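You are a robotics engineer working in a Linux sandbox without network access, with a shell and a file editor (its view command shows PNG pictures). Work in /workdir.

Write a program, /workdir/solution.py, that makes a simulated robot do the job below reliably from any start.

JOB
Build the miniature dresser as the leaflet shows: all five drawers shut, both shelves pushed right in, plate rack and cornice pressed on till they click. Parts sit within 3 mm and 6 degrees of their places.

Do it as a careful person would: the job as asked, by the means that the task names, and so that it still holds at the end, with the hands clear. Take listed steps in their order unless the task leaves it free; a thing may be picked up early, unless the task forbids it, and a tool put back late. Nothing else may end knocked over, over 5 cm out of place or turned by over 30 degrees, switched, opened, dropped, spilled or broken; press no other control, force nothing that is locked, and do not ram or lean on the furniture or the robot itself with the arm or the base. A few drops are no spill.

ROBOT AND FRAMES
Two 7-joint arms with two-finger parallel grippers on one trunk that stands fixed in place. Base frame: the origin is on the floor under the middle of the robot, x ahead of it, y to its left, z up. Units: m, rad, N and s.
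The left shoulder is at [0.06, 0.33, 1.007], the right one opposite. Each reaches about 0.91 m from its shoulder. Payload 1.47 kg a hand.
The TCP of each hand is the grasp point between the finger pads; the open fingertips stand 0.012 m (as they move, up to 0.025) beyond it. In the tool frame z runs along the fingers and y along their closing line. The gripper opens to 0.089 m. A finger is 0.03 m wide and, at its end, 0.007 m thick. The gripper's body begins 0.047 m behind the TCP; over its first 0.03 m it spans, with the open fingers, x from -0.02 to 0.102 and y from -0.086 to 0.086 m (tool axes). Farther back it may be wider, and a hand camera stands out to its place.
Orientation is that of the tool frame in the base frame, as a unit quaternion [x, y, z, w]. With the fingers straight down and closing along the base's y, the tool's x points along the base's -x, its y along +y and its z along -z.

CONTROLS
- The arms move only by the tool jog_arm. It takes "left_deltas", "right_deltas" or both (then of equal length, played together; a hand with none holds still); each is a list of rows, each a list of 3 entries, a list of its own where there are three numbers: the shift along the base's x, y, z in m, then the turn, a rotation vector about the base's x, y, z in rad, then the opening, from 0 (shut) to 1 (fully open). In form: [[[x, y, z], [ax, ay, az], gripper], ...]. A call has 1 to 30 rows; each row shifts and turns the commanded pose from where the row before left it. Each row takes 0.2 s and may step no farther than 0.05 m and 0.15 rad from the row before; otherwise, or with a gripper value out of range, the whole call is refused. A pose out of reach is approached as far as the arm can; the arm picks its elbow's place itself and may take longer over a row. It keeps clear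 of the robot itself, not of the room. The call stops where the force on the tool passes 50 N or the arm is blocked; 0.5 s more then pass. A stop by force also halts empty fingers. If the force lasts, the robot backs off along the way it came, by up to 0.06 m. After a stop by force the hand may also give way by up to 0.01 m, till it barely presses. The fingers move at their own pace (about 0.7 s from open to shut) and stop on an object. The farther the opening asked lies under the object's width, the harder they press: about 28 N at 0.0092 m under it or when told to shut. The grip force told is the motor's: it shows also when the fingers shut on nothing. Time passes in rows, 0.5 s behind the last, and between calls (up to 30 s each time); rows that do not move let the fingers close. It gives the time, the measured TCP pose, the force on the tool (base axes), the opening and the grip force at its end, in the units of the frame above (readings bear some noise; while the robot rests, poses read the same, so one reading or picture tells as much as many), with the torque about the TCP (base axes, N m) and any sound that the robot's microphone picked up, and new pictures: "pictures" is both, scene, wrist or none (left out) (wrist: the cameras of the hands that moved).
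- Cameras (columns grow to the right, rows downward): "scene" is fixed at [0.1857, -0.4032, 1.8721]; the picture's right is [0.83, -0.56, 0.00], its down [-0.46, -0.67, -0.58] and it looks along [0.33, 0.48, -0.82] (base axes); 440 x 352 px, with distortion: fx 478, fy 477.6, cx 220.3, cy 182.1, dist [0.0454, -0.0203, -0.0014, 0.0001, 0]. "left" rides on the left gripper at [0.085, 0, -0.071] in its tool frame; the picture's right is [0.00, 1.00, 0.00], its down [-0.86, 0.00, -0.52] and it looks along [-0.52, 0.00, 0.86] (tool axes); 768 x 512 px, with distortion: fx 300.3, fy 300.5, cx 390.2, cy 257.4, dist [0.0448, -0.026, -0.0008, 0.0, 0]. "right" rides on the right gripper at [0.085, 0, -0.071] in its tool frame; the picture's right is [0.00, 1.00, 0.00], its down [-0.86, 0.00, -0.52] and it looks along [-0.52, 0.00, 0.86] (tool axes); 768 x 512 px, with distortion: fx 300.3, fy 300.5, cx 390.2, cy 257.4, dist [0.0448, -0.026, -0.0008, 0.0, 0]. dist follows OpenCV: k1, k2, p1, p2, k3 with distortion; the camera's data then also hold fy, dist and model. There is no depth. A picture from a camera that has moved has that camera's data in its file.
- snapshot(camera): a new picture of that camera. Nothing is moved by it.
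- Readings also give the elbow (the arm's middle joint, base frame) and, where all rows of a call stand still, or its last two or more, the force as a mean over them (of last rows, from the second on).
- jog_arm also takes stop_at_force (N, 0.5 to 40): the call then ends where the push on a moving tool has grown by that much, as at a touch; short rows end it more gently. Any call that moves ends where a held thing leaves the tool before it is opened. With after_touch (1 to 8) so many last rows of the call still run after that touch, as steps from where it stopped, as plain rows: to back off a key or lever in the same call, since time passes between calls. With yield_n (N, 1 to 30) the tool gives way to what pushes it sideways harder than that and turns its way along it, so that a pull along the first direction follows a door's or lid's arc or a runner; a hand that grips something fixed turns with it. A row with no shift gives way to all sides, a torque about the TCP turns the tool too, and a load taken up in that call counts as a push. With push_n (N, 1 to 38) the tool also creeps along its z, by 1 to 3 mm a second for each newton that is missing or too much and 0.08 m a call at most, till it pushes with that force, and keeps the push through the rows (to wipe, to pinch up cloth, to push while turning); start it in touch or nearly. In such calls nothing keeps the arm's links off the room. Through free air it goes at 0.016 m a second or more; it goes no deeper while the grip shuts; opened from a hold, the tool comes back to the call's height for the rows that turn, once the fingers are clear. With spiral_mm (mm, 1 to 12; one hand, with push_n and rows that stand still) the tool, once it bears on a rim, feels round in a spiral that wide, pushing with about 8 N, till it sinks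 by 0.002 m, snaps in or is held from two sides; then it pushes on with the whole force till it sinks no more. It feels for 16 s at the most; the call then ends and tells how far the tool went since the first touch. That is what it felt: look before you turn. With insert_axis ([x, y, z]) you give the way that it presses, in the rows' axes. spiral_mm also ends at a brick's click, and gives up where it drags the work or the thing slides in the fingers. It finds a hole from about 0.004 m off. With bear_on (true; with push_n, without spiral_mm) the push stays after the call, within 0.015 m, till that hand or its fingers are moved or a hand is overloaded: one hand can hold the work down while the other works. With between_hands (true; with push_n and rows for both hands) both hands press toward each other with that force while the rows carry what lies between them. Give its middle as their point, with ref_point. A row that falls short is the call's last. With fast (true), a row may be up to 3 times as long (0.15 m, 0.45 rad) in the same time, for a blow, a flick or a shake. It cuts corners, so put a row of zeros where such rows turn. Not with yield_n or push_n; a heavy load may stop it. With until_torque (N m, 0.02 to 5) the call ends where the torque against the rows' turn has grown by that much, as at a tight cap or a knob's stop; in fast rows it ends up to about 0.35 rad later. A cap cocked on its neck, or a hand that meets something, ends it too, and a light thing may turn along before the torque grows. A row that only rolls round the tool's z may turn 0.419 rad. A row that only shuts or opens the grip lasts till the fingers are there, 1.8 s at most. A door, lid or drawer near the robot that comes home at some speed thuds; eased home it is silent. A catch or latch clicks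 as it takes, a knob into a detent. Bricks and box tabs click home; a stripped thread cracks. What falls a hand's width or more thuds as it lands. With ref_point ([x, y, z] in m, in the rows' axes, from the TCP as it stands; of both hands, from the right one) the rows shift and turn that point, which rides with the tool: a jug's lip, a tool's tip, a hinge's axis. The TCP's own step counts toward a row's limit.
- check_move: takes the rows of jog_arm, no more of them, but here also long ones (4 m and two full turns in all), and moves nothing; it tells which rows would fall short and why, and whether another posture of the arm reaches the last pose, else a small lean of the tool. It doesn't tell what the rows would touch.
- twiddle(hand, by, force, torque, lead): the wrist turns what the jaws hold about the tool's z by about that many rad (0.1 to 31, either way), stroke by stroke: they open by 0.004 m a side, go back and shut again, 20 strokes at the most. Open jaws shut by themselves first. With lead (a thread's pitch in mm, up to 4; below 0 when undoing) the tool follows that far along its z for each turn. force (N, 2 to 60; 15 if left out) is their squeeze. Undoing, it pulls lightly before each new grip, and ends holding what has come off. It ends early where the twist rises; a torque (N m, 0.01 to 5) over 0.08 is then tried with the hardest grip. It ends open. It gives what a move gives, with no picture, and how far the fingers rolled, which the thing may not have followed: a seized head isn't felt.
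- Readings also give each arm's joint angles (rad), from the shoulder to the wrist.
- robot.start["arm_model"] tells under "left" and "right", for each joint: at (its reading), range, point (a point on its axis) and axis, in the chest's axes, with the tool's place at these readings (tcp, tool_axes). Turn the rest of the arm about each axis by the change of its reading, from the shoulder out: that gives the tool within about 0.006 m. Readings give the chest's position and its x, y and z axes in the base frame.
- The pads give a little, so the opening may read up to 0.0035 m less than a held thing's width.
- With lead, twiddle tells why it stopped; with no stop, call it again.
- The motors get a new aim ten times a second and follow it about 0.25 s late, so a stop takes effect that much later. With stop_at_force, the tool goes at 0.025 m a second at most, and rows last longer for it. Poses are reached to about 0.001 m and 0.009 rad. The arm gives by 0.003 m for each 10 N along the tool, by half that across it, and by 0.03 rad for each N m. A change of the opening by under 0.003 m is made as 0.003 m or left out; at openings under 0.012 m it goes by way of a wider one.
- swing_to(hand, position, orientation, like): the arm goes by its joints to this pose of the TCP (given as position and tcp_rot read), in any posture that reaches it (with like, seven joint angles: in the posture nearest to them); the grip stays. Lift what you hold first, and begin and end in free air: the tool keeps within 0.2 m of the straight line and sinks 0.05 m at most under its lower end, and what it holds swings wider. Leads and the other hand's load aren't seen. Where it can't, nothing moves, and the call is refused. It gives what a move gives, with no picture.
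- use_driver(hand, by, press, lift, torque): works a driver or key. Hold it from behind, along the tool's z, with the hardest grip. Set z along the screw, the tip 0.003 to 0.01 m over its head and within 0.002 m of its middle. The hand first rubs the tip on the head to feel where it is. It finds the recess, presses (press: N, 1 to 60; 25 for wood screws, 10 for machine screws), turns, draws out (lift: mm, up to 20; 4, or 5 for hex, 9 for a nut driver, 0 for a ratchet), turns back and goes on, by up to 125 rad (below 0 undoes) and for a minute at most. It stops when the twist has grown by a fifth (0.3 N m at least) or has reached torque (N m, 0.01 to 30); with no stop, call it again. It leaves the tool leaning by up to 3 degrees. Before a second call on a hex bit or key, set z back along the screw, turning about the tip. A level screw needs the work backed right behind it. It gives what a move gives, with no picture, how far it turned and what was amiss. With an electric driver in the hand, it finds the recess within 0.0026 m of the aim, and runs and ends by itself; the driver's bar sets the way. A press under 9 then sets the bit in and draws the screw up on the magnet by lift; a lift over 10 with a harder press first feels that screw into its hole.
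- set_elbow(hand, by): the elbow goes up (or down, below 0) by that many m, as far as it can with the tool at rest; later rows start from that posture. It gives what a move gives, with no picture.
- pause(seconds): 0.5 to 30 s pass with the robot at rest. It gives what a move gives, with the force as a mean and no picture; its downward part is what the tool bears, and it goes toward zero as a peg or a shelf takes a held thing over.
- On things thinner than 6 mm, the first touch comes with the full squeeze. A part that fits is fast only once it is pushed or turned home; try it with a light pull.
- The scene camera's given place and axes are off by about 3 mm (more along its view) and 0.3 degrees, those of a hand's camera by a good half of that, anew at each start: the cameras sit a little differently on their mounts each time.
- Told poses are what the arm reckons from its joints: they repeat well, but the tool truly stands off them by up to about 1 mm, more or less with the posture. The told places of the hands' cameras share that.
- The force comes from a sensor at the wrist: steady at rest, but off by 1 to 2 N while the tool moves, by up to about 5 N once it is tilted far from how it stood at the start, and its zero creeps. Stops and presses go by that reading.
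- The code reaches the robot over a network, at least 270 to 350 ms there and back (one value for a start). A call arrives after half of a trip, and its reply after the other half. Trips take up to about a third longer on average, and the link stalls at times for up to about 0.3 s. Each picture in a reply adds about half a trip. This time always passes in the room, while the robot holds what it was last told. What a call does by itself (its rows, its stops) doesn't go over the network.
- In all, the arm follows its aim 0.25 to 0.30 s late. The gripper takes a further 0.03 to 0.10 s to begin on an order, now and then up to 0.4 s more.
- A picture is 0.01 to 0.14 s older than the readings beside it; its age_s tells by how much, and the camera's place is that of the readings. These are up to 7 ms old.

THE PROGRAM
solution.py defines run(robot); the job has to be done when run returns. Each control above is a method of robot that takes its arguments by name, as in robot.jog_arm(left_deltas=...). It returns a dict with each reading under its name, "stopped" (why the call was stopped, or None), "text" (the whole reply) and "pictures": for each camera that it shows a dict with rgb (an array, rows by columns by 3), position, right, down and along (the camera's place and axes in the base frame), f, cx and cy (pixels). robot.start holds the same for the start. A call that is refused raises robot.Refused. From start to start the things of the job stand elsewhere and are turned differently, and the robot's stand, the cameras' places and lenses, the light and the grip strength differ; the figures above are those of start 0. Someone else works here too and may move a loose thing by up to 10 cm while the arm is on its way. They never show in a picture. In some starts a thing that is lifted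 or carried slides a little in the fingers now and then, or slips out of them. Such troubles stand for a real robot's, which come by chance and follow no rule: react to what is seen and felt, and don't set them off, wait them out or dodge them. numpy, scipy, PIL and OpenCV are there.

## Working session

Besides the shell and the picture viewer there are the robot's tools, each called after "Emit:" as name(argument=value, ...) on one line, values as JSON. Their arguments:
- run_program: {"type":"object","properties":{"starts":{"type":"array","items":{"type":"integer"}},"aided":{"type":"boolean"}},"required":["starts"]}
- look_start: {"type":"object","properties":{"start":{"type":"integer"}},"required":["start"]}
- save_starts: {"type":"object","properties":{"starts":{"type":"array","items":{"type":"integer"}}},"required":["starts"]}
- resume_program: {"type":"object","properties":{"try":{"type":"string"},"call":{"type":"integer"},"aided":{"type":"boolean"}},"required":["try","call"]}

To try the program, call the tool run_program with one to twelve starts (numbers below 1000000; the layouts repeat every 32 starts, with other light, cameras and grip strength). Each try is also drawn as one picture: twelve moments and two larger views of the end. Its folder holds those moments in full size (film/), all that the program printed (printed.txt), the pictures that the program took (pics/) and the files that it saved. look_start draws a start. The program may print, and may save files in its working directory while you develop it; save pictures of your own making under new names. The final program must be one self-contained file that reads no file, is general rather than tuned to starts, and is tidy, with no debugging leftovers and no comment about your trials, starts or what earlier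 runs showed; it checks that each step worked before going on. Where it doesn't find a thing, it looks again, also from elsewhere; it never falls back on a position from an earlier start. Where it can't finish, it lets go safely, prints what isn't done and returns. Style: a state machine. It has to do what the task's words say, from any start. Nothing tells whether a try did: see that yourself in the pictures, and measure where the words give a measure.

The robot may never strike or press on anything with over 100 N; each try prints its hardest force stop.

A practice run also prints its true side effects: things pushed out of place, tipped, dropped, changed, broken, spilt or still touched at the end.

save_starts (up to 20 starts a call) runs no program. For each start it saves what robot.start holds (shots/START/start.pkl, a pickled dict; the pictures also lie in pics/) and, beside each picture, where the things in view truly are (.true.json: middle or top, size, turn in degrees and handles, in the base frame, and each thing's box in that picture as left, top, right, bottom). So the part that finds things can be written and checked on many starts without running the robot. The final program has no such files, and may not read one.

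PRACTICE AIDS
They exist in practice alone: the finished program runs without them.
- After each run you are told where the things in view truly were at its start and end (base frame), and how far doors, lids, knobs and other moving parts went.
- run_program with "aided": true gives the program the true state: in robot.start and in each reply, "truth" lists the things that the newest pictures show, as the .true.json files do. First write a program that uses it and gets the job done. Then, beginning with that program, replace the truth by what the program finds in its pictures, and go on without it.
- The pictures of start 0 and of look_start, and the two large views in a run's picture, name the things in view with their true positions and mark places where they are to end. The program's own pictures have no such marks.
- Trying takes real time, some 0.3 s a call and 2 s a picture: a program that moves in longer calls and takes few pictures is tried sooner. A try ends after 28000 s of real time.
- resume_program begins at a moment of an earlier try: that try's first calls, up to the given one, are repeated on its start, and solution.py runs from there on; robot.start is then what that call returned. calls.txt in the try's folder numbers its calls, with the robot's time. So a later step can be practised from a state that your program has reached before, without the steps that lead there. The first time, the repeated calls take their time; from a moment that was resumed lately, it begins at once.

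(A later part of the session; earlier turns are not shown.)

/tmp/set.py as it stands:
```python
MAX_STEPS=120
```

```bash
cd /workdir; cat src/90_run.py; cat dev/trace.py; cat dev/go.sh dev/build.sh
```

```text
# ---------------------------------------------------------------- the state machine

State = enum.Enum("State", "ORIENT SURVEY PLAN FETCH DELIVER SEAT CHECK REVIEW RECOVER GIVE_UP DONE")
# How far out of its slot a part may show: at a first look, and at most.
HOME, NEARLY_HOME = 1.3 * MM, 2.2 * MM


class Builder(Handler):
    """Each state is a method that does one step and gives the next state. Any trouble leads to RECOVER."""

    def __init__(self, robot):
        super().__init__(robot)
        self.part = self.slot = None
        self.searches, self.setbacks, self.reviewed = 0, 0, False
        self.steps, self.pushes = collections.Counter(), collections.Counter()

    def run(self):
        state = State.ORIENT
        while state is not State.DONE:
            self.steps[self.slot] += 1
            if self.steps[self.slot] > 90:
                state = State.GIVE_UP
            try:
                following = getattr(self, "on_" + state.name.lower())()
                self.setbacks *= state in (State.PLAN, State.RECOVER)
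                state = following
            except Trouble as trouble:
                print(f"{state.name}: {trouble}")
                state = State.DONE if state is State.GIVE_UP else State.RECOVER

    def on_orient(self):
        """Finds the table; if the first pictures don't show it, from a little aside."""
        if self.find_table(self.rig.robot.start["pictures"]):
            return State.SURVEY
        for step in (0.04, -0.08, 0.04):
            for hand in self.hands:
                self.jog(hand, [moved(hand.T, (0.02, step, 0))])
            pictures = {}
            for camera in ("scene", "left", "right"):
                self.rig.call("snapshot", camera=camera)
                pictures.update(self.rig.reply["pictures"])
            if self.find_table(pictures):
                return State.SURVEY
        return State.GIVE_UP

    def on_survey(self):
        """Looks for the missing parts: first where they were last, then all over the table."""
        if self.gone:
            self.searches = min(self.searches, 2)
            self.look_around(self.gone.pop())
        else:
            self.searches += 1
            self.survey((0, 35, -35)[(self.searches - 1) % 3])
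        return State.PLAN

    def on_plan(self):
        """Turns to the leaflet's next slot, once everything is found and nothing is in hand."""
        self.slot = slot = next((slot for slot in SLOTS if slot not in self.done), None)
        self.part = next((part for part in self.parts if part.hand), None)
        if not any(self.missing(kind) for kind in KIT):
            self.searches, self.gone = 0, []
        elif self.gone or self.searches < 3:
            return State.SURVEY
        if not self.dresser:
            return State.GIVE_UP
        if slot is None:
            return State.REVIEW
        if self.part:
            return State.DELIVER
        if slot in self.fitted:
            return State.CHECK if self.stands() else State.FETCH
        return State.FETCH if any(part.kind is slot.kind for part in self.parts) else State.GIVE_UP

    def aims_for(self, part, site):
        """The aims that would finish with a part for now, or none if it only has to be put aside."""
        if part is self.dresser:
            return [] if self.blockers(ZONE.at(site)) else [self.table_aim(site)]
        ready = np.array_equal(site, self.dresser.T) and not set(self.blockers(ZONE.at(site))) - {part}
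        return self.slot_aims(self.slot) if ready and part.kind is self.slot.kind and self.slot not in self.fitted else []

    def move_for(self, part, site):
        """The best move of a part: to its aim, if need be by way of the other hand, else to a free place."""
        holds, aims = self.holds(part), self.aims_for(part, site)
        if not holds:
            return None
        move = aims and self.direct(part, holds, aims)
        if aims and not move and (part.kind not in DRAWERS or len(part.old_places) > 2):
            move = self.relayed(part, holds, aims)
        if move:
            return move
        if aims and part is not self.dresser and not self.reachable_slot(part, aims):
            self.bad_sites.append(self.dresser.T)
        spots = self.spot_aims(part, site)
        moves = itertools.chain((self.direct(part, holds, [aim]) for aim in spots[:40]), (self.relayed(part, holds, [aim]) for aim in spots[:6]))
        return next(filter(None, moves), None)

    def reachable_slot(self, part, aims):
        drops = self.drops(part, aims, part.kind.grips)
        return any(self.reachable(hand, drops, [part]) for hand in self.hands)

    def on_fetch(self):
        """Takes up what is in the way, or the dresser if it has to move, or the part for the slot."""
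        site = self.site()
        wanted = [part for part in self.parts if part.kind is self.slot.kind]
        wanted.sort(key=lambda part: gap(part.T, site)[0] + 0.1 * len(part.failed_grips) - part.T[2, 2])
        crowd = [part for part in self.blockers(self.keep_clear) if part is not self.crowded]
        parts = crowd or self.blockers(ZONE.at(site)) or (wanted if np.array_equal(site, self.dresser.T) else [self.dresser])
        for self.part in parts:
            move = self.move_for(self.part, site)
            if move:
                if not self.take(self.part, move.pick):
                    return State.PLAN
                if self.part is self.crowded:
                    self.keep_clear, self.crowded = Blocks(), None
                return State.DELIVER
        self.clear_way_to(parts[0])
        return State.PLAN

    def on_deliver(self):
        """Takes the held part one step on: to the other hand, onto the table or into its slot."""
        part = self.part
        part.tries += 1
        self.check(self.holder(part))
        move = part.tries < 9 and self.move_for(part, self.site())
        if not move:
            self.put_down(part)
        elif move.meeting:
            self.hand_over(part, move)
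        elif not move.drop.aim.slot:
            self.set_down(part, move.drop)
        elif self.mount(part, move.drop):
            return State.SEAT if part.kind in DRAWERS else State.CHECK
        return State.PLAN

    def on_seat(self):
        slot = self.slot
        self.pushes[slot] += 1
        if self.pushes[slot] > 7:
            return State.GIVE_UP
        if slot.pressed:
            self.press_again(slot)
        else:
            self.push_home(slot, slot.kind is SHELF or self.pushes[slot] > 2)
        return State.CHECK

    def on_check(self):
        """A part counts as in place when it shows right home and, if it is to click, has been pressed until it did."""
        slot = self.slot
        for sides in ((-40, 40), (0,)):
            view = self.view_slot(slot, sides)
            out = self.gauge(slot, view)
            if out is not None:
                break
        self.fit(slot, out)
        if out is None:
            self.gone.append((self.dresser.T @ slot.out(slot.free))[:3, 3])
            raise Trouble(f"the {slot.name} isn't in its place")
        silent = slot.pressed and slot not in self.clicked and self.pushes[slot] < 2
        if silent or out > (NEARLY_HOME if self.reviewed or self.pushes[slot] > 1 else HOME):
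            return State.SEAT
        for other in [other for other in self.fitted if other not in self.done]:
            if other is slot or (self.reviewed and not other.pressed and (self.gauge(other, view) or 1) < HOME):
                self.fit(other, 0.0)
                self.done.add(other)
        for memory in (self.ghosts, *(hand.shunned for hand in self.hands)):
            memory.clear()
        return State.PLAN

    def on_review(self):
        """Has every slot checked once more, and then clears the hands."""
        if not self.reviewed:
            self.reviewed = True
            self.done.clear()
            return State.PLAN
        for hand in self.hands:
            self.park(hand)
        print("The dresser is built.")
        return State.DONE

    def on_recover(self):
        """Backs the hands out of tight places; after several troubles in a row, well away."""
        self.setbacks += 1
        for part in self.parts:
            part.tries += 2 * bool(part.hand)
        for hand in reversed(list(self.ways_out)):
            self.leave(hand)
        for hand in self.parking if self.setbacks > 2 else ():
            if hand.T[2, 3] < TABLE_TOP + 0.25:
                self.jog(hand, [moved(hand.T, EZ * 0.03)], 0.008)
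            with contextlib.suppress(Blocked):
                self.park(hand)
        return State.PLAN if self.bench else State.GIVE_UP

    def on_give_up(self):
        print("Not done:", ", ".join(slot.name for slot in SLOTS if slot not in self.done) or "clearing the hands")
        for hand in reversed(list(self.ways_out)):
            with contextlib.suppress(Trouble):
                self.leave(hand)
        for hand in self.parking:
            with contextlib.suppress(Trouble):
                if self.load(hand):
                    self.put_down(self.load(hand))
                self.park(hand)
        return State.DONE


def run(robot):
    Builder(robot).run()


import pickle,time,traceback,base64,os
np.set_printoptions(precision=2,suppress=True,linewidth=200)
_T0=time.process_time(); _N=[0]; _W=[None]; _log=open('log.txt','w')
def log(*a): print(*a,file=_log,flush=True)
def _p(T): return '(%.3f %.3f %.3f y%.0f t%.0f)'%(*T[:3,3],heading(T[:,0])/DEG,np.arccos(np.clip(T[2,2],-1,1))/DEG)
def _d(A,B): o=offset(A,B); return '[%.1f %.1f %.1f|%.1f %.1f %.1f]'%(*(o[:3]/MM),*(o[3:]/DEG))
def _wrap(cls,name,after=None,before=None):
    f=getattr(cls,name)
    def g(self,*a,**k):
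        b=before(self,*a,**k) if before else None
        r=f(self,*a,**k)
        if after: after(self,r,b,*a,**k)
        return r
    setattr(cls,name,g)
_calls=[0]
def _call(self,r,b,control,**k):
    _calls[0]+=1; t=self.reply['text']
    extra={x:v for x,v in self.reply.items() if 'sound' in x or 'hear' in x}
    snd=[l for l in t.split('\n') if any(w in l for w in('click','thud','sound','hear','crack'))]
    if r or snd or extra: log('    call',_calls[0],control,'STOP' if r else '',(r or '')[:0 if 'as much as was asked' in (r or '') else 200],snd,extra,[(h.force.round(1).tolist(),round(h.width/MM,1)) for h in self.hands])
_wrap(Rig,'call',_call)
_init=View.__init__
def _i(self,picture,*a,**k): _init(self,picture,*a,**k); self.picture=picture
View.__init__=_i
_last=[None]
def _flush():
    if _last[0]:
        n,v=_last[0]; w=_W[0]
        pic={k:x for k,x in v.picture.items() if k!='rgb'}; pic['jpg']=cv2.imencode('.png',np.asarray(v.picture['rgb']))[1]
        pickle.dump(dict(pic=pic,camera=v.camera,tools=v.tools,screens=v.screens.rows,table=v.table,state=_state(w)),open(f'v{n:03d}.pkl','wb')); _last[0]=None
def _state(w): return dict(parts=[(p.plain.name,p.T,p.hand,p.pinched,p.facing,p.twin) for p in w.parts],fitted={SLOTS.index(s):o for s,o in w.fitted.items()},done=[SLOTS.index(s) for s in w.done],truth=w.rig.reply.get('truth'),bench=w.bench.T,leaflet=w.leaflet.T,
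    mounts=[h.mount for h in w.hands],tints=[h.tints for h in w.hands],asked=[h.asked for h in w.hands],q=[h.q for h in w.hands],T=[h.T for h in w.hands],width=[h.width for h in w.hands],
    parking=[w.parking[h] for h in w.hands],clicked=[SLOTS.index(s) for s in w.clicked],gone=w.gone,model=_W[1],calls=_calls[0])
def _snap(self,r,b,hand): _N[0]+=1; _last[0]=(_N[0],r); r.n=_N[0]
_wrap(Observer,'snap',_snap,lambda s,h:_flush())
_KN={'dresser base':BASE,'wide dresser drawer':WIDE,'small dresser drawer':SMALL,'plate rack':RACK,'dresser shelf':SHELF,'dresser cornice':CORNICE}
def _tr(s,part):
    T=s.where(part); c=apply(T,part.plain.shape.centre); tt=[t for t in s.rig.reply.get('truth') or [] if _KN.get(t['name']) is part.plain]
    if not tt: return ''
    t=min(tt,key=lambda t:np.linalg.norm(c-t['centre'])); d=np.linalg.norm(c-t['centre'])/MM; a=wrap(heading(T[:,0])-t['yaw']*DEG)/DEG*(t['tilt']<30); b=np.arccos(np.clip(T[2,2],-1,1))/DEG-t['tilt']
    return ' TRUTH off %.0fmm yaw %.0f tilt %.0f'%(d,a,b) if d>4 or abs(a)>4 or abs(b)>4 else ''
_wrap(Observer,'track',lambda s,r,b,part,view:log('    track v%d'%view.n,part.kind.name,part.hand or '','' if r else 'FAILED',_d(b,part.T),'r%.2f'%rating(part,[view],s.others(part))+_tr(s,part)),lambda s,part,*a:part.T)
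_wrap(Observer,'weigh_facing',lambda s,r,b,part,views:(b[0]<3*DECIDED or b[0]!=part.facing) and log('    facing',part.kind.name,round(b[0]),'->',round(part.facing),'TURNED' if gap(b[1],part.T)[1]>1 else ''),lambda s,part,*a:(part.facing,part.T))
_wrap(Observer,'find',lambda s,r,b,*a:log('    found',[(p.kind.name,_p(p.T@pose(p.shape.centre)),round(p.facing)) for p in s.parts if p not in b]),lambda s,*a:list(s.parts))
_wrap(Mover,'lose',None,lambda s,p:log('    LOSE',p.kind.name,_p(s.where(p)),'v',_N[0]))
def _mis(s,part,slot): return _d(s.dresser.T@slot.seat,s.where(part))+' left %.1f aside %.1f ang %.1f'%tuple(np.array(s.misfit(part,slot))/(MM,MM,DEG))
_wrap(Handler,'measure',lambda s,r,b,part,w=None:log('    measure v%d'%_N[0],_mis(s,part,s.slot),'dresser',_d(b,s.dresser.T)),lambda s,*a:s.dresser and s.dresser.T)
_wrap(Handler,'gauge',lambda s,r,b,slot,view:log('    gauge v%d'%view.n,slot.name,r and round(r/MM,1)))
_wrap(Handler,'bear',lambda s,r,b,hand,f:log('    bear',f,hand.name,'calls',_calls[0]-b[2],'df',hand.force-b[1],'moved',(hand.T-b[0])[:3,3]/MM,'aim',(hand.aim-hand.T)[:3,3]/MM),lambda s,hand,f:(hand.T,hand.force,_calls[0]))
_wrap(Handler,'relax',lambda s,r,b,hand:_calls[0]>b and log('    relax',hand.name,_calls[0]-b,hand.force),lambda s,hand:_calls[0])
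_wrap(Handler,'lead_in',lambda s,r,b,*a:log('    lead_in',r,[h.force.round(1).tolist() for h in s.hands]))
_sw=Rig.swing
def _swing(self,hand,q,T=None):
    try: return _sw(self,hand,q,T)
    except Blocked:
        o=self.other(hand); line=np.linspace(hand.q,q,9); P=Planner(hand,o.blocks(),hand.width)
        log('    refused',hand.name,hand.q.round(2).tolist(),q.round(2).tolist(),o.q.round(2).tolist(),'armgap',P.arm_gap(line)*1000//1,'handgap',P.hand_gap(hand.arm.frames(line)[3],0.08)*1000//1); raise
Rig.swing=_swing
def _tell(m):
    if not m: return 'NONE'
    p,d=m.pick,m.drop; f=lambda s:'-' if s is None else ','.join('%g'%round(x,2) for x in s)
    s='%s c%.1f pick %s g%s o%.0f'%(p.hand.name[0],m.cost,f(p.slant),(p.grip.T[:3,3]*1000).round(),p.opening*1000)
    if m.meeting: s+=' -> %s %s g%s at %s'%(d.hand.name[0],f(d.grip.slant),(d.grip.T[:3,3]*1000).round(),m.meeting.giving.tools[0][:3,3])
    return s+(' slot left %.0f'%(d.aim.left*1000) if d.aim.slot else ' table '+_p(d.aim.poses[-1]))+' o%.0f'%(d.opening*1000)
_wrap(Builder,'move_for',lambda s,r,b,part,site:log('    move',part.kind.name,_tell(r)))
_wrap(Chooser,'best_touch',lambda s,r,b,*a:log('    tips',r and (r.hand.name,round(float(r.cost),1),(inv(s.dresser.T)@r.tools[-1])[:3,2:].T*[[1],[1000]]) and '%s c%.1f %s %s'%(r.hand.name,r.cost,(inv(s.dresser.T)@r.tools[-1])[:3,2],(inv(s.dresser.T)@r.tools[-1])[:3,3]/MM)))
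_wrap(Handler,'close',lambda s,r,b,hand,lo,hi,name:log('    closed %.1f (%.1f..%.1f)'%(hand.width/MM,lo/MM,hi/MM),hand.force))
_wrap(Mover,'touch',lambda s,r,b,hand,T,force,*a:log('    touch',force,r,'moved %.1f short %.1f'%(gap(b,hand.T)[0]/MM,gap(T,hand.T)[0]/MM),hand.force),lambda s,hand,*a:hand.T)
_count=collections.Counter()
for _s in State:
    def _b(s,name=_s.name):
        _count[name]+=1
        log('%s %s call %d t=%s cpu %.0f'%(name,s.slot and s.slot.name,_calls[0],s.rig.reply.get('time'),time.process_time()-_T0))
        if s.bench and name in('PLAN','DELIVER','SEAT','CHECK'): pickle.dump(_state(s),open('s%04d.pkl'%_calls[0],'wb'))
        if len(s.done)>=STOP_AT or sum(_count.values())>MAX_STEPS: raise SystemExit
    if _s is not State.DONE: _wrap(Builder,'on_'+_s.name.lower(),None,_b)
_tinit=Trouble.__init__
def _ti(self,m): _tinit(self,m); log('  TROUBLE',m,'call',_calls[0],'v',_N[0])
Trouble.__init__=_ti
KINDS={k.name:k for k in KIT}
def restore(w,d):
    w.parking=dict(zip(w.hands,d['parking'])); w.furnish(d['bench'],d['leaflet'])
    for h,m,t,a in zip(w.hands,d['mounts'],d['tints'],d['asked']): h.mount,h.tints,h.asked=m,t,a
    for n,T,hand,pi,fa,tw in d['parts']:
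        p=Part(KINDS[n],T); p.hand,p.pinched,p.facing,p.twin=hand,pi,fa,tw; w.parts.append(p)
    w.done={SLOTS[i] for i in d['done']}; w.clicked={SLOTS[i] for i in d['clicked']}; w.gone=d['gone']; _calls[0]=d['calls']
    for i,o in d['fitted'].items(): w.fit(SLOTS[i],o)
STOP_AT,MAX_STEPS,RESUME,SKIP=99,250,None,0
def run(robot):
    d=RESUME and pickle.loads(base64.b64decode(RESUME))
    if d:
        st=dict(robot.start); st.update(d['model'])
        for n,T,q,wd in zip(('left','right'),d['T'],d['q'],d['width']):
            for k,v in (('position',T[:3,3]),('tcp_rot',Rotation.from_matrix(T[:3,:3]).as_quat()),('joint angles',q),('gripper_width',wd),('ft_force',np.zeros(3))): st.setdefault(n+'_'+k,v)
        robot.start.update(st)
    w=Builder(robot); _W[:]=[w,{k:robot.start[k] for k in('arm_model','chest position')}]
    if d:
        restore(w,d); w.on_orient=lambda:State.PLAN
    try: w.run()
    except SystemExit: pass
    except Exception: traceback.print_exc(file=_log); print(traceback.format_exc()[-700:])
    _flush(); print('done',len(w.done),'cpu %.0f'%(time.process_time()-_T0),'calls',_calls[0],'views',_N[0])
#!/bin/bash
# go.sh [resume pickle or -] [python settings] : builds the traced program
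cd /workdir; : > /tmp/set.py
if [ -n "$1" ] && [ "$1" != - ]; then echo "RESUME='$(base64 -w0 $1)'" >> /tmp/set.py; fi
echo "$2" >> /tmp/set.py
dev/build.sh dev/trace.py /tmp/set.py
#!/bin/bash
# build.sh [extra files...] : concatenates the sources into solution.py
cd /workdir; cat src/*.py "$@" > solution.py; python3 -m py_compile solution.py && wc -l solution.py
```

```bash
cd /workdir; dev/go.sh - "MAX_STEPS=135"; cat /tmp/s1.txt /tmp/s2.txt
```

```text
2775 solution.py
```

Emit:
run_program(starts=[0,1,2,3,5,6,7,8], aided=true)

```text
start 0: the program ran to its end; ended at 1698 s after 772 calls; force stops 0; side effects: none; picture: runs/017_start0/film.png
truly, at the start (base frame, m): dresser base middle [0.668, 0.123, 0.765], turned 61.0 degrees; small dresser drawer middle [0.601, 0.485, 0.738], turned 13.0 degrees; small dresser drawer middle [0.729, 0.359, 0.738], turned 89.0 degrees; small dresser drawer middle [0.709, 0.286, 0.738], turned -167.0 degrees; wide dresser drawer middle [0.605, 0.362, 0.743], turned -33.0 degrees; wide dresser drawer middle [0.586, 0.257, 0.743], turned 56.0 degrees; dresser shelf middle [0.601, -0.065, 0.748], turned -90.0 degrees; dresser shelf middle [0.659, -0.065, 0.748], turned -90.0 degrees; plate rack middle [0.74, -0.065, 0.787], turned -90.0 degrees; dresser cornice middle [0.52, 0.06, 0.739], turned 96.0 degrees; door lever middle [0.339, 0.622, 1.021], turned to -0.0 degrees (shut 0.0, open 40.0); eared end slat middle [0.626, -0.219, 0.744], turned -90.0 degrees
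truly, at the end (base frame, m): dresser base middle [0.695, 0.089, 0.765], turned -140.0 degrees; small dresser drawer middle [0.661, 0.067, 0.782], turned -140.0 degrees; small dresser drawer middle [0.692, 0.093, 0.782], turned -140.0 degrees; small dresser drawer middle [0.723, 0.119, 0.782], turned -140.0 degrees; wide dresser drawer middle [0.669, 0.073, 0.757], turned -140.0 degrees; wide dresser drawer middle [0.716, 0.113, 0.757], turned -139.0 degrees; dresser shelf middle [0.699, 0.086, 0.864], turned -140.0 degrees; dresser shelf middle [0.7, 0.085, 0.836], turned -140.0 degrees; plate rack middle [0.701, 0.082, 0.845], turned -140.0 degrees; dresser cornice middle [0.699, 0.084, 0.9], turned -140.0 degrees; door lever middle [0.339, 0.622, 1.021], turned to -0.0 degrees (shut 0.0, open 40.0)
truly, parts that move: door lever turns from 0 (shut) to 40 (open) degrees: -0 at the start, -0 to -0 on the way, -0 at the end
DELIVER: the wide drawer has slipped out of the left hand
FETCH: the wide drawer isn't where it was
DELIVER: the middle small drawer doesn't go in
DELIVER: the small drawer has slipped out of the left hand
DELIVER: the left arm has no free way
Not done: cornice
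done 8 cpu 404 calls 772 views 161

start 1: the program ran to its end; ended at 1401 s after 554 calls; force stops 0; side effects: none; picture: runs/017_start1/film.png
truly, at the start (base frame, m): dresser base middle [0.571, -0.049, 0.765], turned 175.0 degrees; small dresser drawer middle [0.656, 0.344, 0.738], turned -143.0 degrees; small dresser drawer middle [0.649, 0.223, 0.738], turned 142.0 degrees; small dresser drawer middle [0.708, 0.071, 0.738], turned 110.0 degrees; wide dresser drawer middle [0.55, 0.236, 0.743], turned 159.0 degrees; wide dresser drawer middle [0.569, 0.141, 0.743], turned 114.0 degrees; dresser shelf middle [0.601, -0.165, 0.748], turned -90.0 degrees; dresser shelf middle [0.659, -0.165, 0.748], turned -90.0 degrees; plate rack middle [0.729, -0.092, 0.748], turned -76.0 degrees; dresser cornice middle [0.568, 0.051, 0.739], turned -174.0 degrees; eared end slat middle [0.626, -0.319, 0.744], turned -90.0 degrees; door lever middle [0.339, 0.522, 1.021], turned to -0.0 degrees (shut 0.0, open 40.0); eared end slat middle [0.626, -0.355, 0.744], turned -90.0 degrees; eared end slat middle [0.626, -0.391, 0.744], turned -90.0 degrees
truly, at the end (base frame, m): dresser base middle [0.603, 0.041, 0.765], turned -125.0 degrees; small dresser drawer middle [0.577, 0.01, 0.782], turned -125.0 degrees; small dresser drawer middle [0.6, 0.043, 0.782], turned -125.0 degrees; wide dresser drawer middle [0.582, 0.019, 0.757], turned -125.0 degrees; wide dresser drawer middle [0.617, 0.069, 0.757], turned -124.0 degrees; dresser shelf middle [0.584, 0.315, 0.732], turned -135.0 degrees; dresser shelf middle [0.609, 0.036, 0.836], turned -125.0 degrees; plate rack middle [0.611, 0.036, 0.845], turned -125.0 degrees; dresser cornice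 middle [0.734, 0.331, 0.739], turned -135.0 degrees; door lever middle [0.339, 0.522, 1.021], turned to -0.0 degrees (shut 0.0, open 40.0); dresser leaflet middle [0.882, 0.078, 0.863], turned -88.0 degrees
truly, parts that move: door lever turns from 0 (shut) to 40 (open) degrees: -0 at the start, -0 to -0 on the way, -0 at the end; door turns from 0 (shut) to 100 (open) degrees: 0 at the start, 0 to 0 on the way, 0 at the end
DELIVER: the robot refused a move (it found no way there; nothing moved)
DELIVER: the left arm has no free way
DELIVER: the left arm has no free way
DELIVER: the left arm has no free way
DELIVER: the left arm has no free way
DELIVER: the left arm has no free way
DELIVER: the left arm has no free way
DELIVER: the left arm has no free way
FETCH: no hand can take the shelf
FETCH: no hand can take the shelf
FETCH: no hand can take the shelf
FETCH: no hand can take the shelf
FETCH: no hand can take the shelf
FETCH: no hand can take the shelf
FETCH: no hand can take the shelf
FETCH: no hand can take the shelf
FETCH: no hand can take the shelf
done 7 cpu 463 calls 553 views 142

start 2: the program ran to its end; ended at 1438 s after 547 calls; force stops 0; side effects: none; picture: runs/017_start2/film.png
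truly, at the start (base frame, m): dresser base middle [0.676, 0.045, 0.765], turned 6.0 degrees; small dresser drawer middle [0.679, 0.34, 0.738], turned -92.0 degrees; small dresser drawer middle [0.672, 0.231, 0.738], turned 153.0 degrees; small dresser drawer middle [0.728, 0.154, 0.738], turned 4.0 degrees; wide dresser drawer middle [0.588, 0.329, 0.743], turned -88.0 degrees; wide dresser drawer middle [0.6, 0.147, 0.743], turned -109.0 degrees; dresser shelf middle [0.601, -0.165, 0.748], turned -90.0 degrees; dresser shelf middle [0.659, -0.165, 0.748], turned -90.0 degrees; plate rack middle [0.74, -0.165, 0.787], turned -90.0 degrees; dresser cornice middle [0.551, -0.099, 0.739], turned -92.0 degrees; door lever middle [0.339, 0.522, 1.021], turned to -0.0 degrees (shut 0.0, open 40.0); eared end slat middle [0.626, -0.319, 0.744], turned -90.0 degrees; eared end slat middle [0.626, -0.355, 0.744], turned -90.0 degrees; eared end slat middle [0.626, -0.391, 0.744], turned -90.0 degrees
truly, at the end (base frame, m): dresser base middle [0.614, 0.085, 0.765], turned -125.0 degrees; small dresser drawer middle [0.588, 0.054, 0.782], turned -125.0 degrees; small dresser drawer middle [0.611, 0.088, 0.782], turned -125.0 degrees; small dresser drawer middle [0.634, 0.121, 0.782], turned -125.0 degrees; wide dresser drawer middle [0.593, 0.063, 0.757], turned -125.0 degrees; wide dresser drawer middle [0.629, 0.113, 0.757], turned -125.0 degrees; dresser shelf middle [0.601, -0.165, 0.748], turned -90.0 degrees; dresser shelf middle [0.621, 0.081, 0.836], turned -125.0 degrees; plate rack middle [0.622, 0.08, 0.845], turned -125.0 degrees; dresser cornice middle [0.551, -0.099, 0.739], turned -92.0 degrees; dresser leaflet middle [0.871, 0.022, 0.863], turned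 -91.0 degrees; eared end slat middle [0.626, -0.319, 0.744], turned -90.0 degrees
truly, parts that move: door lever turns from 0 (shut) to 40 (open) degrees: -0 at the start, -0 to -0 on the way, -0 at the end; door turns from 0 (shut) to 100 (open) degrees: 0 at the start, 0 to 0 on the way, 0 at the end
DELIVER: the robot refused a move (it found no way there; nothing moved)
DELIVER: the robot refused a move (it found no way there; nothing moved)
FETCH: the wide drawer isn't where it was
Not done: upper shelf, cornice
done 7 cpu 1234 calls 545 views 145

start 3: the program ran to its end; ended at 1621 s after 713 calls; force stops 0; side effects: none; picture: runs/017_start3/film.png
truly, at the start (base frame, m): dresser base middle [0.686, 0.096, 0.765], turned 136.0 degrees; small dresser drawer middle [0.776, 0.375, 0.738], turned -119.0 degrees; small dresser drawer middle [0.673, 0.351, 0.738], turned -35.0 degrees; small dresser drawer middle [0.648, 0.215, 0.738], turned -84.0 degrees; wide dresser drawer middle [0.649, 0.457, 0.743], turned 178.0 degrees; wide dresser drawer middle [0.594, 0.296, 0.743], turned -67.0 degrees; dresser shelf middle [0.655, -0.065, 0.748], turned -87.0 degrees; dresser shelf middle [0.709, -0.065, 0.748], turned -90.0 degrees; plate rack middle [0.79, -0.065, 0.787], turned -90.0 degrees; dresser cornice middle [0.593, -0.064, 0.739], turned -98.0 degrees; door lever middle [0.389, 0.622, 1.021], turned to -0.0 degrees (shut 0.0, open 40.0); eared end slat middle [0.676, -0.219, 0.744], turned -90.0 degrees; eared end slat middle [0.676, -0.255, 0.744], turned -90.0 degrees; eared end slat middle [0.676, -0.291, 0.744], turned -90.0 degrees; door middle [0.1, 0.622, 0.999], turned to 0.0 degrees (shut 0.0, open 100.0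)
truly, at the end (base frame, m): dresser base middle [0.666, 0.08, 0.765], turned -104.0 degrees; small dresser drawer middle [0.652, 0.041, 0.782], turned -104.0 degrees; small dresser drawer middle [0.662, 0.081, 0.782], turned -103.0 degrees; small dresser drawer middle [0.67, 0.121, 0.782], turned -104.0 degrees; wide dresser drawer middle [0.654, 0.051, 0.757], turned -105.0 degrees; wide dresser drawer middle [0.669, 0.111, 0.757], turned -103.0 degrees; dresser shelf middle [0.674, 0.079, 0.836], turned -104.0 degrees; dresser shelf middle [0.674, 0.078, 0.864], turned -104.0 degrees; plate rack middle [0.675, 0.078, 0.845], turned -104.0 degrees; dresser cornice middle [0.672, 0.078, 0.9], turned -104.0 degrees; door lever middle [0.389, 0.622, 1.021], turned to -0.0 degrees (shut 0.0, open 40.0); door middle [0.1, 0.622, 0.999], turned to 0.0 degrees (shut 0.0, open 100.0)
truly, parts that move: door lever turns from 0 (shut) to 40 (open) degrees: -0 at the start, -0 to -0 on the way, -0 at the end; door turns from 0 (shut) to 100 (open) degrees: 0 at the start, 0 to 0 on the way, 0 at the end
FETCH: the wide drawer isn't where it was
DELIVER: the right small drawer doesn't go in
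DELIVER: the right small drawer doesn't go in
DELIVER: the right small drawer doesn't go in
The dresser is built.
done 9 cpu 437 calls 713 views 176

start 5: the program ran to its end; ended at 1555 s after 680 calls; force stops 0; side effects: none; picture: runs/017_start5/film.png
truly, at the start (base frame, m): dresser base middle [0.583, 0.04, 0.765], turned 158.0 degrees; small dresser drawer middle [0.672, 0.383, 0.738], turned -108.0 degrees; small dresser drawer middle [0.67, 0.291, 0.738], turned -29.0 degrees; small dresser drawer middle [0.677, 0.215, 0.738], turned -67.0 degrees; wide dresser drawer middle [0.553, 0.341, 0.743], turned 50.0 degrees; wide dresser drawer middle [0.589, 0.164, 0.743], turned -76.0 degrees; dresser shelf middle [0.598, -0.115, 0.748], turned -90.0 degrees; dresser shelf middle [0.659, -0.115, 0.748], turned -90.0 degrees; plate rack middle [0.729, -0.173, 0.747], turned 92.0 degrees; dresser cornice middle [0.533, -0.122, 0.739], turned -99.0 degrees; door lever middle [0.339, 0.572, 1.021], turned to -0.0 degrees (shut 0.0, open 40.0); eared end slat middle [0.626, -0.269, 0.744], turned -90.0 degrees; eared end slat middle [0.626, -0.305, 0.744], turned -90.0 degrees; eared end slat middle [0.626, -0.341, 0.744], turned -90.0 degrees; eared end slat middle [0.74, -0.269, 0.744], turned -90.0 degrees; eared end slat middle [0.74, -0.305, 0.744], turned -90.0 degrees
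truly, at the end (base frame, m): dresser base middle [0.644, 0.052, 0.765], turned -124.0 degrees; small dresser drawer middle [0.618, 0.021, 0.782], turned -124.0 degrees; small dresser drawer middle [0.641, 0.055, 0.782], turned -124.0 degrees; small dresser drawer middle [0.663, 0.089, 0.782], turned -124.0 degrees; wide dresser drawer middle [0.623, 0.029, 0.757], turned -124.0 degrees; wide dresser drawer middle [0.658, 0.08, 0.757], turned -124.0 degrees; dresser shelf middle [0.651, 0.048, 0.864], turned -124.0 degrees; dresser shelf middle [0.651, 0.048, 0.836], turned -124.0 degrees; plate rack middle [0.652, 0.047, 0.845], turned -124.0 degrees; dresser cornice middle [0.65, 0.049, 0.9], turned -124.0 degrees
truly, parts that move: door lever turns from 0 (shut) to 40 (open) degrees: -0 at the start, -0 to -0 on the way, -0 at the end
DELIVER: the left wide drawer doesn't go in
DELIVER: the robot refused a move (it found no way there; nothing moved)
The dresser is built.
done 9 cpu 412 calls 679 views 148

start 6: the program ran to its end; ended at 1640 s after 689 calls; force stops 0; side effects: dresser rack is still touched; picture: runs/017_start6/film.png
truly, at the start (base frame, m): dresser base middle [0.617, 0.058, 0.765], turned -122.0 degrees; small dresser drawer middle [0.705, 0.42, 0.738], turned -92.0 degrees; small dresser drawer middle [0.669, 0.313, 0.738], turned -57.0 degrees; small dresser drawer middle [0.725, 0.151, 0.738], turned -155.0 degrees; wide dresser drawer middle [0.577, 0.341, 0.743], turned -96.0 degrees; wide dresser drawer middle [0.555, 0.205, 0.743], turned -122.0 degrees; dresser shelf middle [0.601, -0.115, 0.748], turned -90.0 degrees; dresser shelf middle [0.659, -0.115, 0.748], turned -90.0 degrees; plate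 rack middle [0.732, -0.169, 0.747], turned 85.0 degrees; dresser cornice middle [0.553, -0.125, 0.739], turned -92.0 degrees; door lever middle [0.339, 0.572, 1.021], turned to -0.0 degrees (shut 0.0, open 40.0); eared end slat middle [0.626, -0.269, 0.744], turned -90.0 degrees
truly, at the end (base frame, m): dresser base middle [0.634, 0.07, 0.765], turned -129.0 degrees; wide dresser drawer middle [0.611, 0.049, 0.757], turned -130.0 degrees; wide dresser drawer middle [0.649, 0.097, 0.757], turned -129.0 degrees; dresser shelf middle [0.601, -0.115, 0.748], turned -90.0 degrees; dresser shelf middle [0.659, -0.115, 0.748], turned -90.0 degrees; plate rack middle [0.641, 0.065, 0.896], turned -129.0 degrees; dresser cornice middle [0.553, -0.125, 0.739], turned -92.0 degrees; dresser leaflet middle [0.872, 0.138, 0.863], turned -92.0 degrees; eared end slat middle [0.626, -0.269, 0.744], turned -90.0 degrees; eared end slat middle [0.74, -0.269, 0.744], turned -90.0 degrees
truly, parts that move: door lever turns from 0 (shut) to 40 (open) degrees: -0 at the start, -0 to -0 on the way, -0 at the end
DELIVER: the right wide drawer doesn't go in
DELIVER: the right wide drawer doesn't go in
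DELIVER: the right wide drawer doesn't go in
SEAT: the dresser has moved
DELIVER: the plate rack can't be lined up
FETCH: the right arm has no free way
FETCH: the right arm has no free way
FETCH: the right arm has no free way
DELIVER: the dresser isn't where it was
DELIVER: the dresser isn't where it was
DELIVER: the dresser isn't where it was
DELIVER: the dresser isn't where it was
done 0 cpu 485 calls 689 views 181

start 7: the program ran to its end; ended at 699 s after 238 calls; force stops 0; side effects: none; picture: runs/017_start7/film.png
truly, at the start (base frame, m): dresser base middle [0.633, 0.059, 0.765], turned 138.0 degrees; small dresser drawer middle [0.755, 0.353, 0.738], turned -54.0 degrees; small dresser drawer middle [0.743, 0.143, 0.738], turned -81.0 degrees; small dresser drawer middle [0.753, 0.244, 0.738], turned -75.0 degrees; wide dresser drawer middle [0.596, 0.346, 0.743], turned 16.0 degrees; wide dresser drawer middle [0.642, 0.191, 0.743], turned -162.0 degrees; dresser shelf middle [0.651, -0.115, 0.748], turned -90.0 degrees; dresser shelf middle [0.698, -0.115, 0.748], turned -87.0 degrees; plate rack middle [0.833, -0.184, 0.747], turned 176.0 degrees; dresser cornice middle [0.573, -0.112, 0.739], turned 95.0 degrees; door lever middle [0.389, 0.572, 1.021], turned to -0.0 degrees (shut 0.0, open 40.0)
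truly, at the end (base frame, m): dresser base middle [0.62, 0.06, 0.765], turned -115.0 degrees; small dresser drawer middle [0.755, 0.353, 0.738], turned -54.0 degrees; small dresser drawer middle [0.743, 0.142, 0.738], turned -80.0 degrees; small dresser drawer middle [0.753, 0.244, 0.738], turned -75.0 degrees; wide dresser drawer middle [0.596, 0.346, 0.743], turned 16.0 degrees; wide dresser drawer middle [0.745, 0.182, 0.753], turned 26.0 degrees; dresser shelf middle [0.651, -0.115, 0.748], turned -90.0 degrees; dresser shelf middle [0.698, -0.115, 0.748], turned -87.0 degrees; plate rack middle [0.833, -0.184, 0.747], turned 176.0 degrees; dresser cornice middle [0.573, -0.112, 0.739], turned 95.0 degrees; door middle [0.1, 0.572, 0.999], turned to 0.0 degrees (shut 0.0, open 100.0)
truly, parts that move: door lever turns from 0 (shut) to 40 (open) degrees: -0 at the start, -0 to -0 on the way, -0 at the end; door turns from 0 (shut) to 100 (open) degrees: 0 at the start, 0 to 0 on the way, 0 at the end
DELIVER: the base has slipped out of the left hand
Not done: left wide drawer, right wide drawer, left small drawer, middle small drawer, right small drawer, plate rack, lower shelf, upper shelf, cornice
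done 0 cpu 267 calls 237 views 81

start 8: the program ran to its end; ended at 1141 s after 438 calls; force stops 1, the hardest at 53 N; side effects: none; picture: runs/017_start8/film.png
truly, at the start (base frame, m): dresser base middle [0.664, 0.06, 0.765], turned 133.0 degrees; small dresser drawer middle [0.697, 0.364, 0.738], turned 11.0 degrees; small dresser drawer middle [0.686, 0.292, 0.738], turned -95.0 degrees; small dresser drawer middle [0.638, 0.187, 0.738], turned 1.0 degrees; wide dresser drawer middle [0.615, 0.417, 0.743], turned -148.0 degrees; wide dresser drawer middle [0.556, 0.245, 0.743], turned -32.0 degrees; dresser shelf middle [0.601, -0.115, 0.748], turned -90.0 degrees; dresser shelf middle [0.659, -0.115, 0.748], turned -90.0 degrees; plate rack middle [0.837, -0.114, 0.746], turned 13.0 degrees; dresser cornice middle [0.525, -0.026, 0.739], turned -92.0 degrees
truly, at the end (base frame, m): dresser base middle [0.598, 0.045, 0.765], turned -125.0 degrees; small dresser drawer middle [0.571, 0.014, 0.782], turned -125.0 degrees; small dresser drawer middle [0.594, 0.048, 0.782], turned -125.0 degrees; small dresser drawer middle [0.618, 0.081, 0.782], turned -125.0 degrees; wide dresser drawer middle [0.577, 0.023, 0.757], turned -125.0 degrees; wide dresser drawer middle [0.612, 0.073, 0.757], turned -125.0 degrees; dresser shelf middle [0.601, -0.115, 0.748], turned -90.0 degrees; dresser shelf middle [0.659, -0.115, 0.748], turned -90.0 degrees; plate rack middle [0.607, 0.164, 0.781], turned 117.0 degrees; door middle [0.05, 0.572, 0.999], turned to 0.0 degrees (shut 0.0, open 100.0)
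truly, parts that move: door turns from 0 (shut) to 100 (open) degrees: 0 at the start, 0 to 0 on the way, 0 at the end; door lever turns from 0 (shut) to 40 (open) degrees: -0 at the start, -0 to -0 on the way, -0 at the end
DELIVER: the plate rack doesn't show in the right hand
SURVEY: the left arm was stopped (stopped (left hand): the force on the tool passed its limit at 53 N (the readings are from after the)
DELIVER: the plate rack doesn't show in the right hand
Not done: plate rack, lower shelf, upper shelf, cornice
done 5 cpu 836 calls 438 views 114
```

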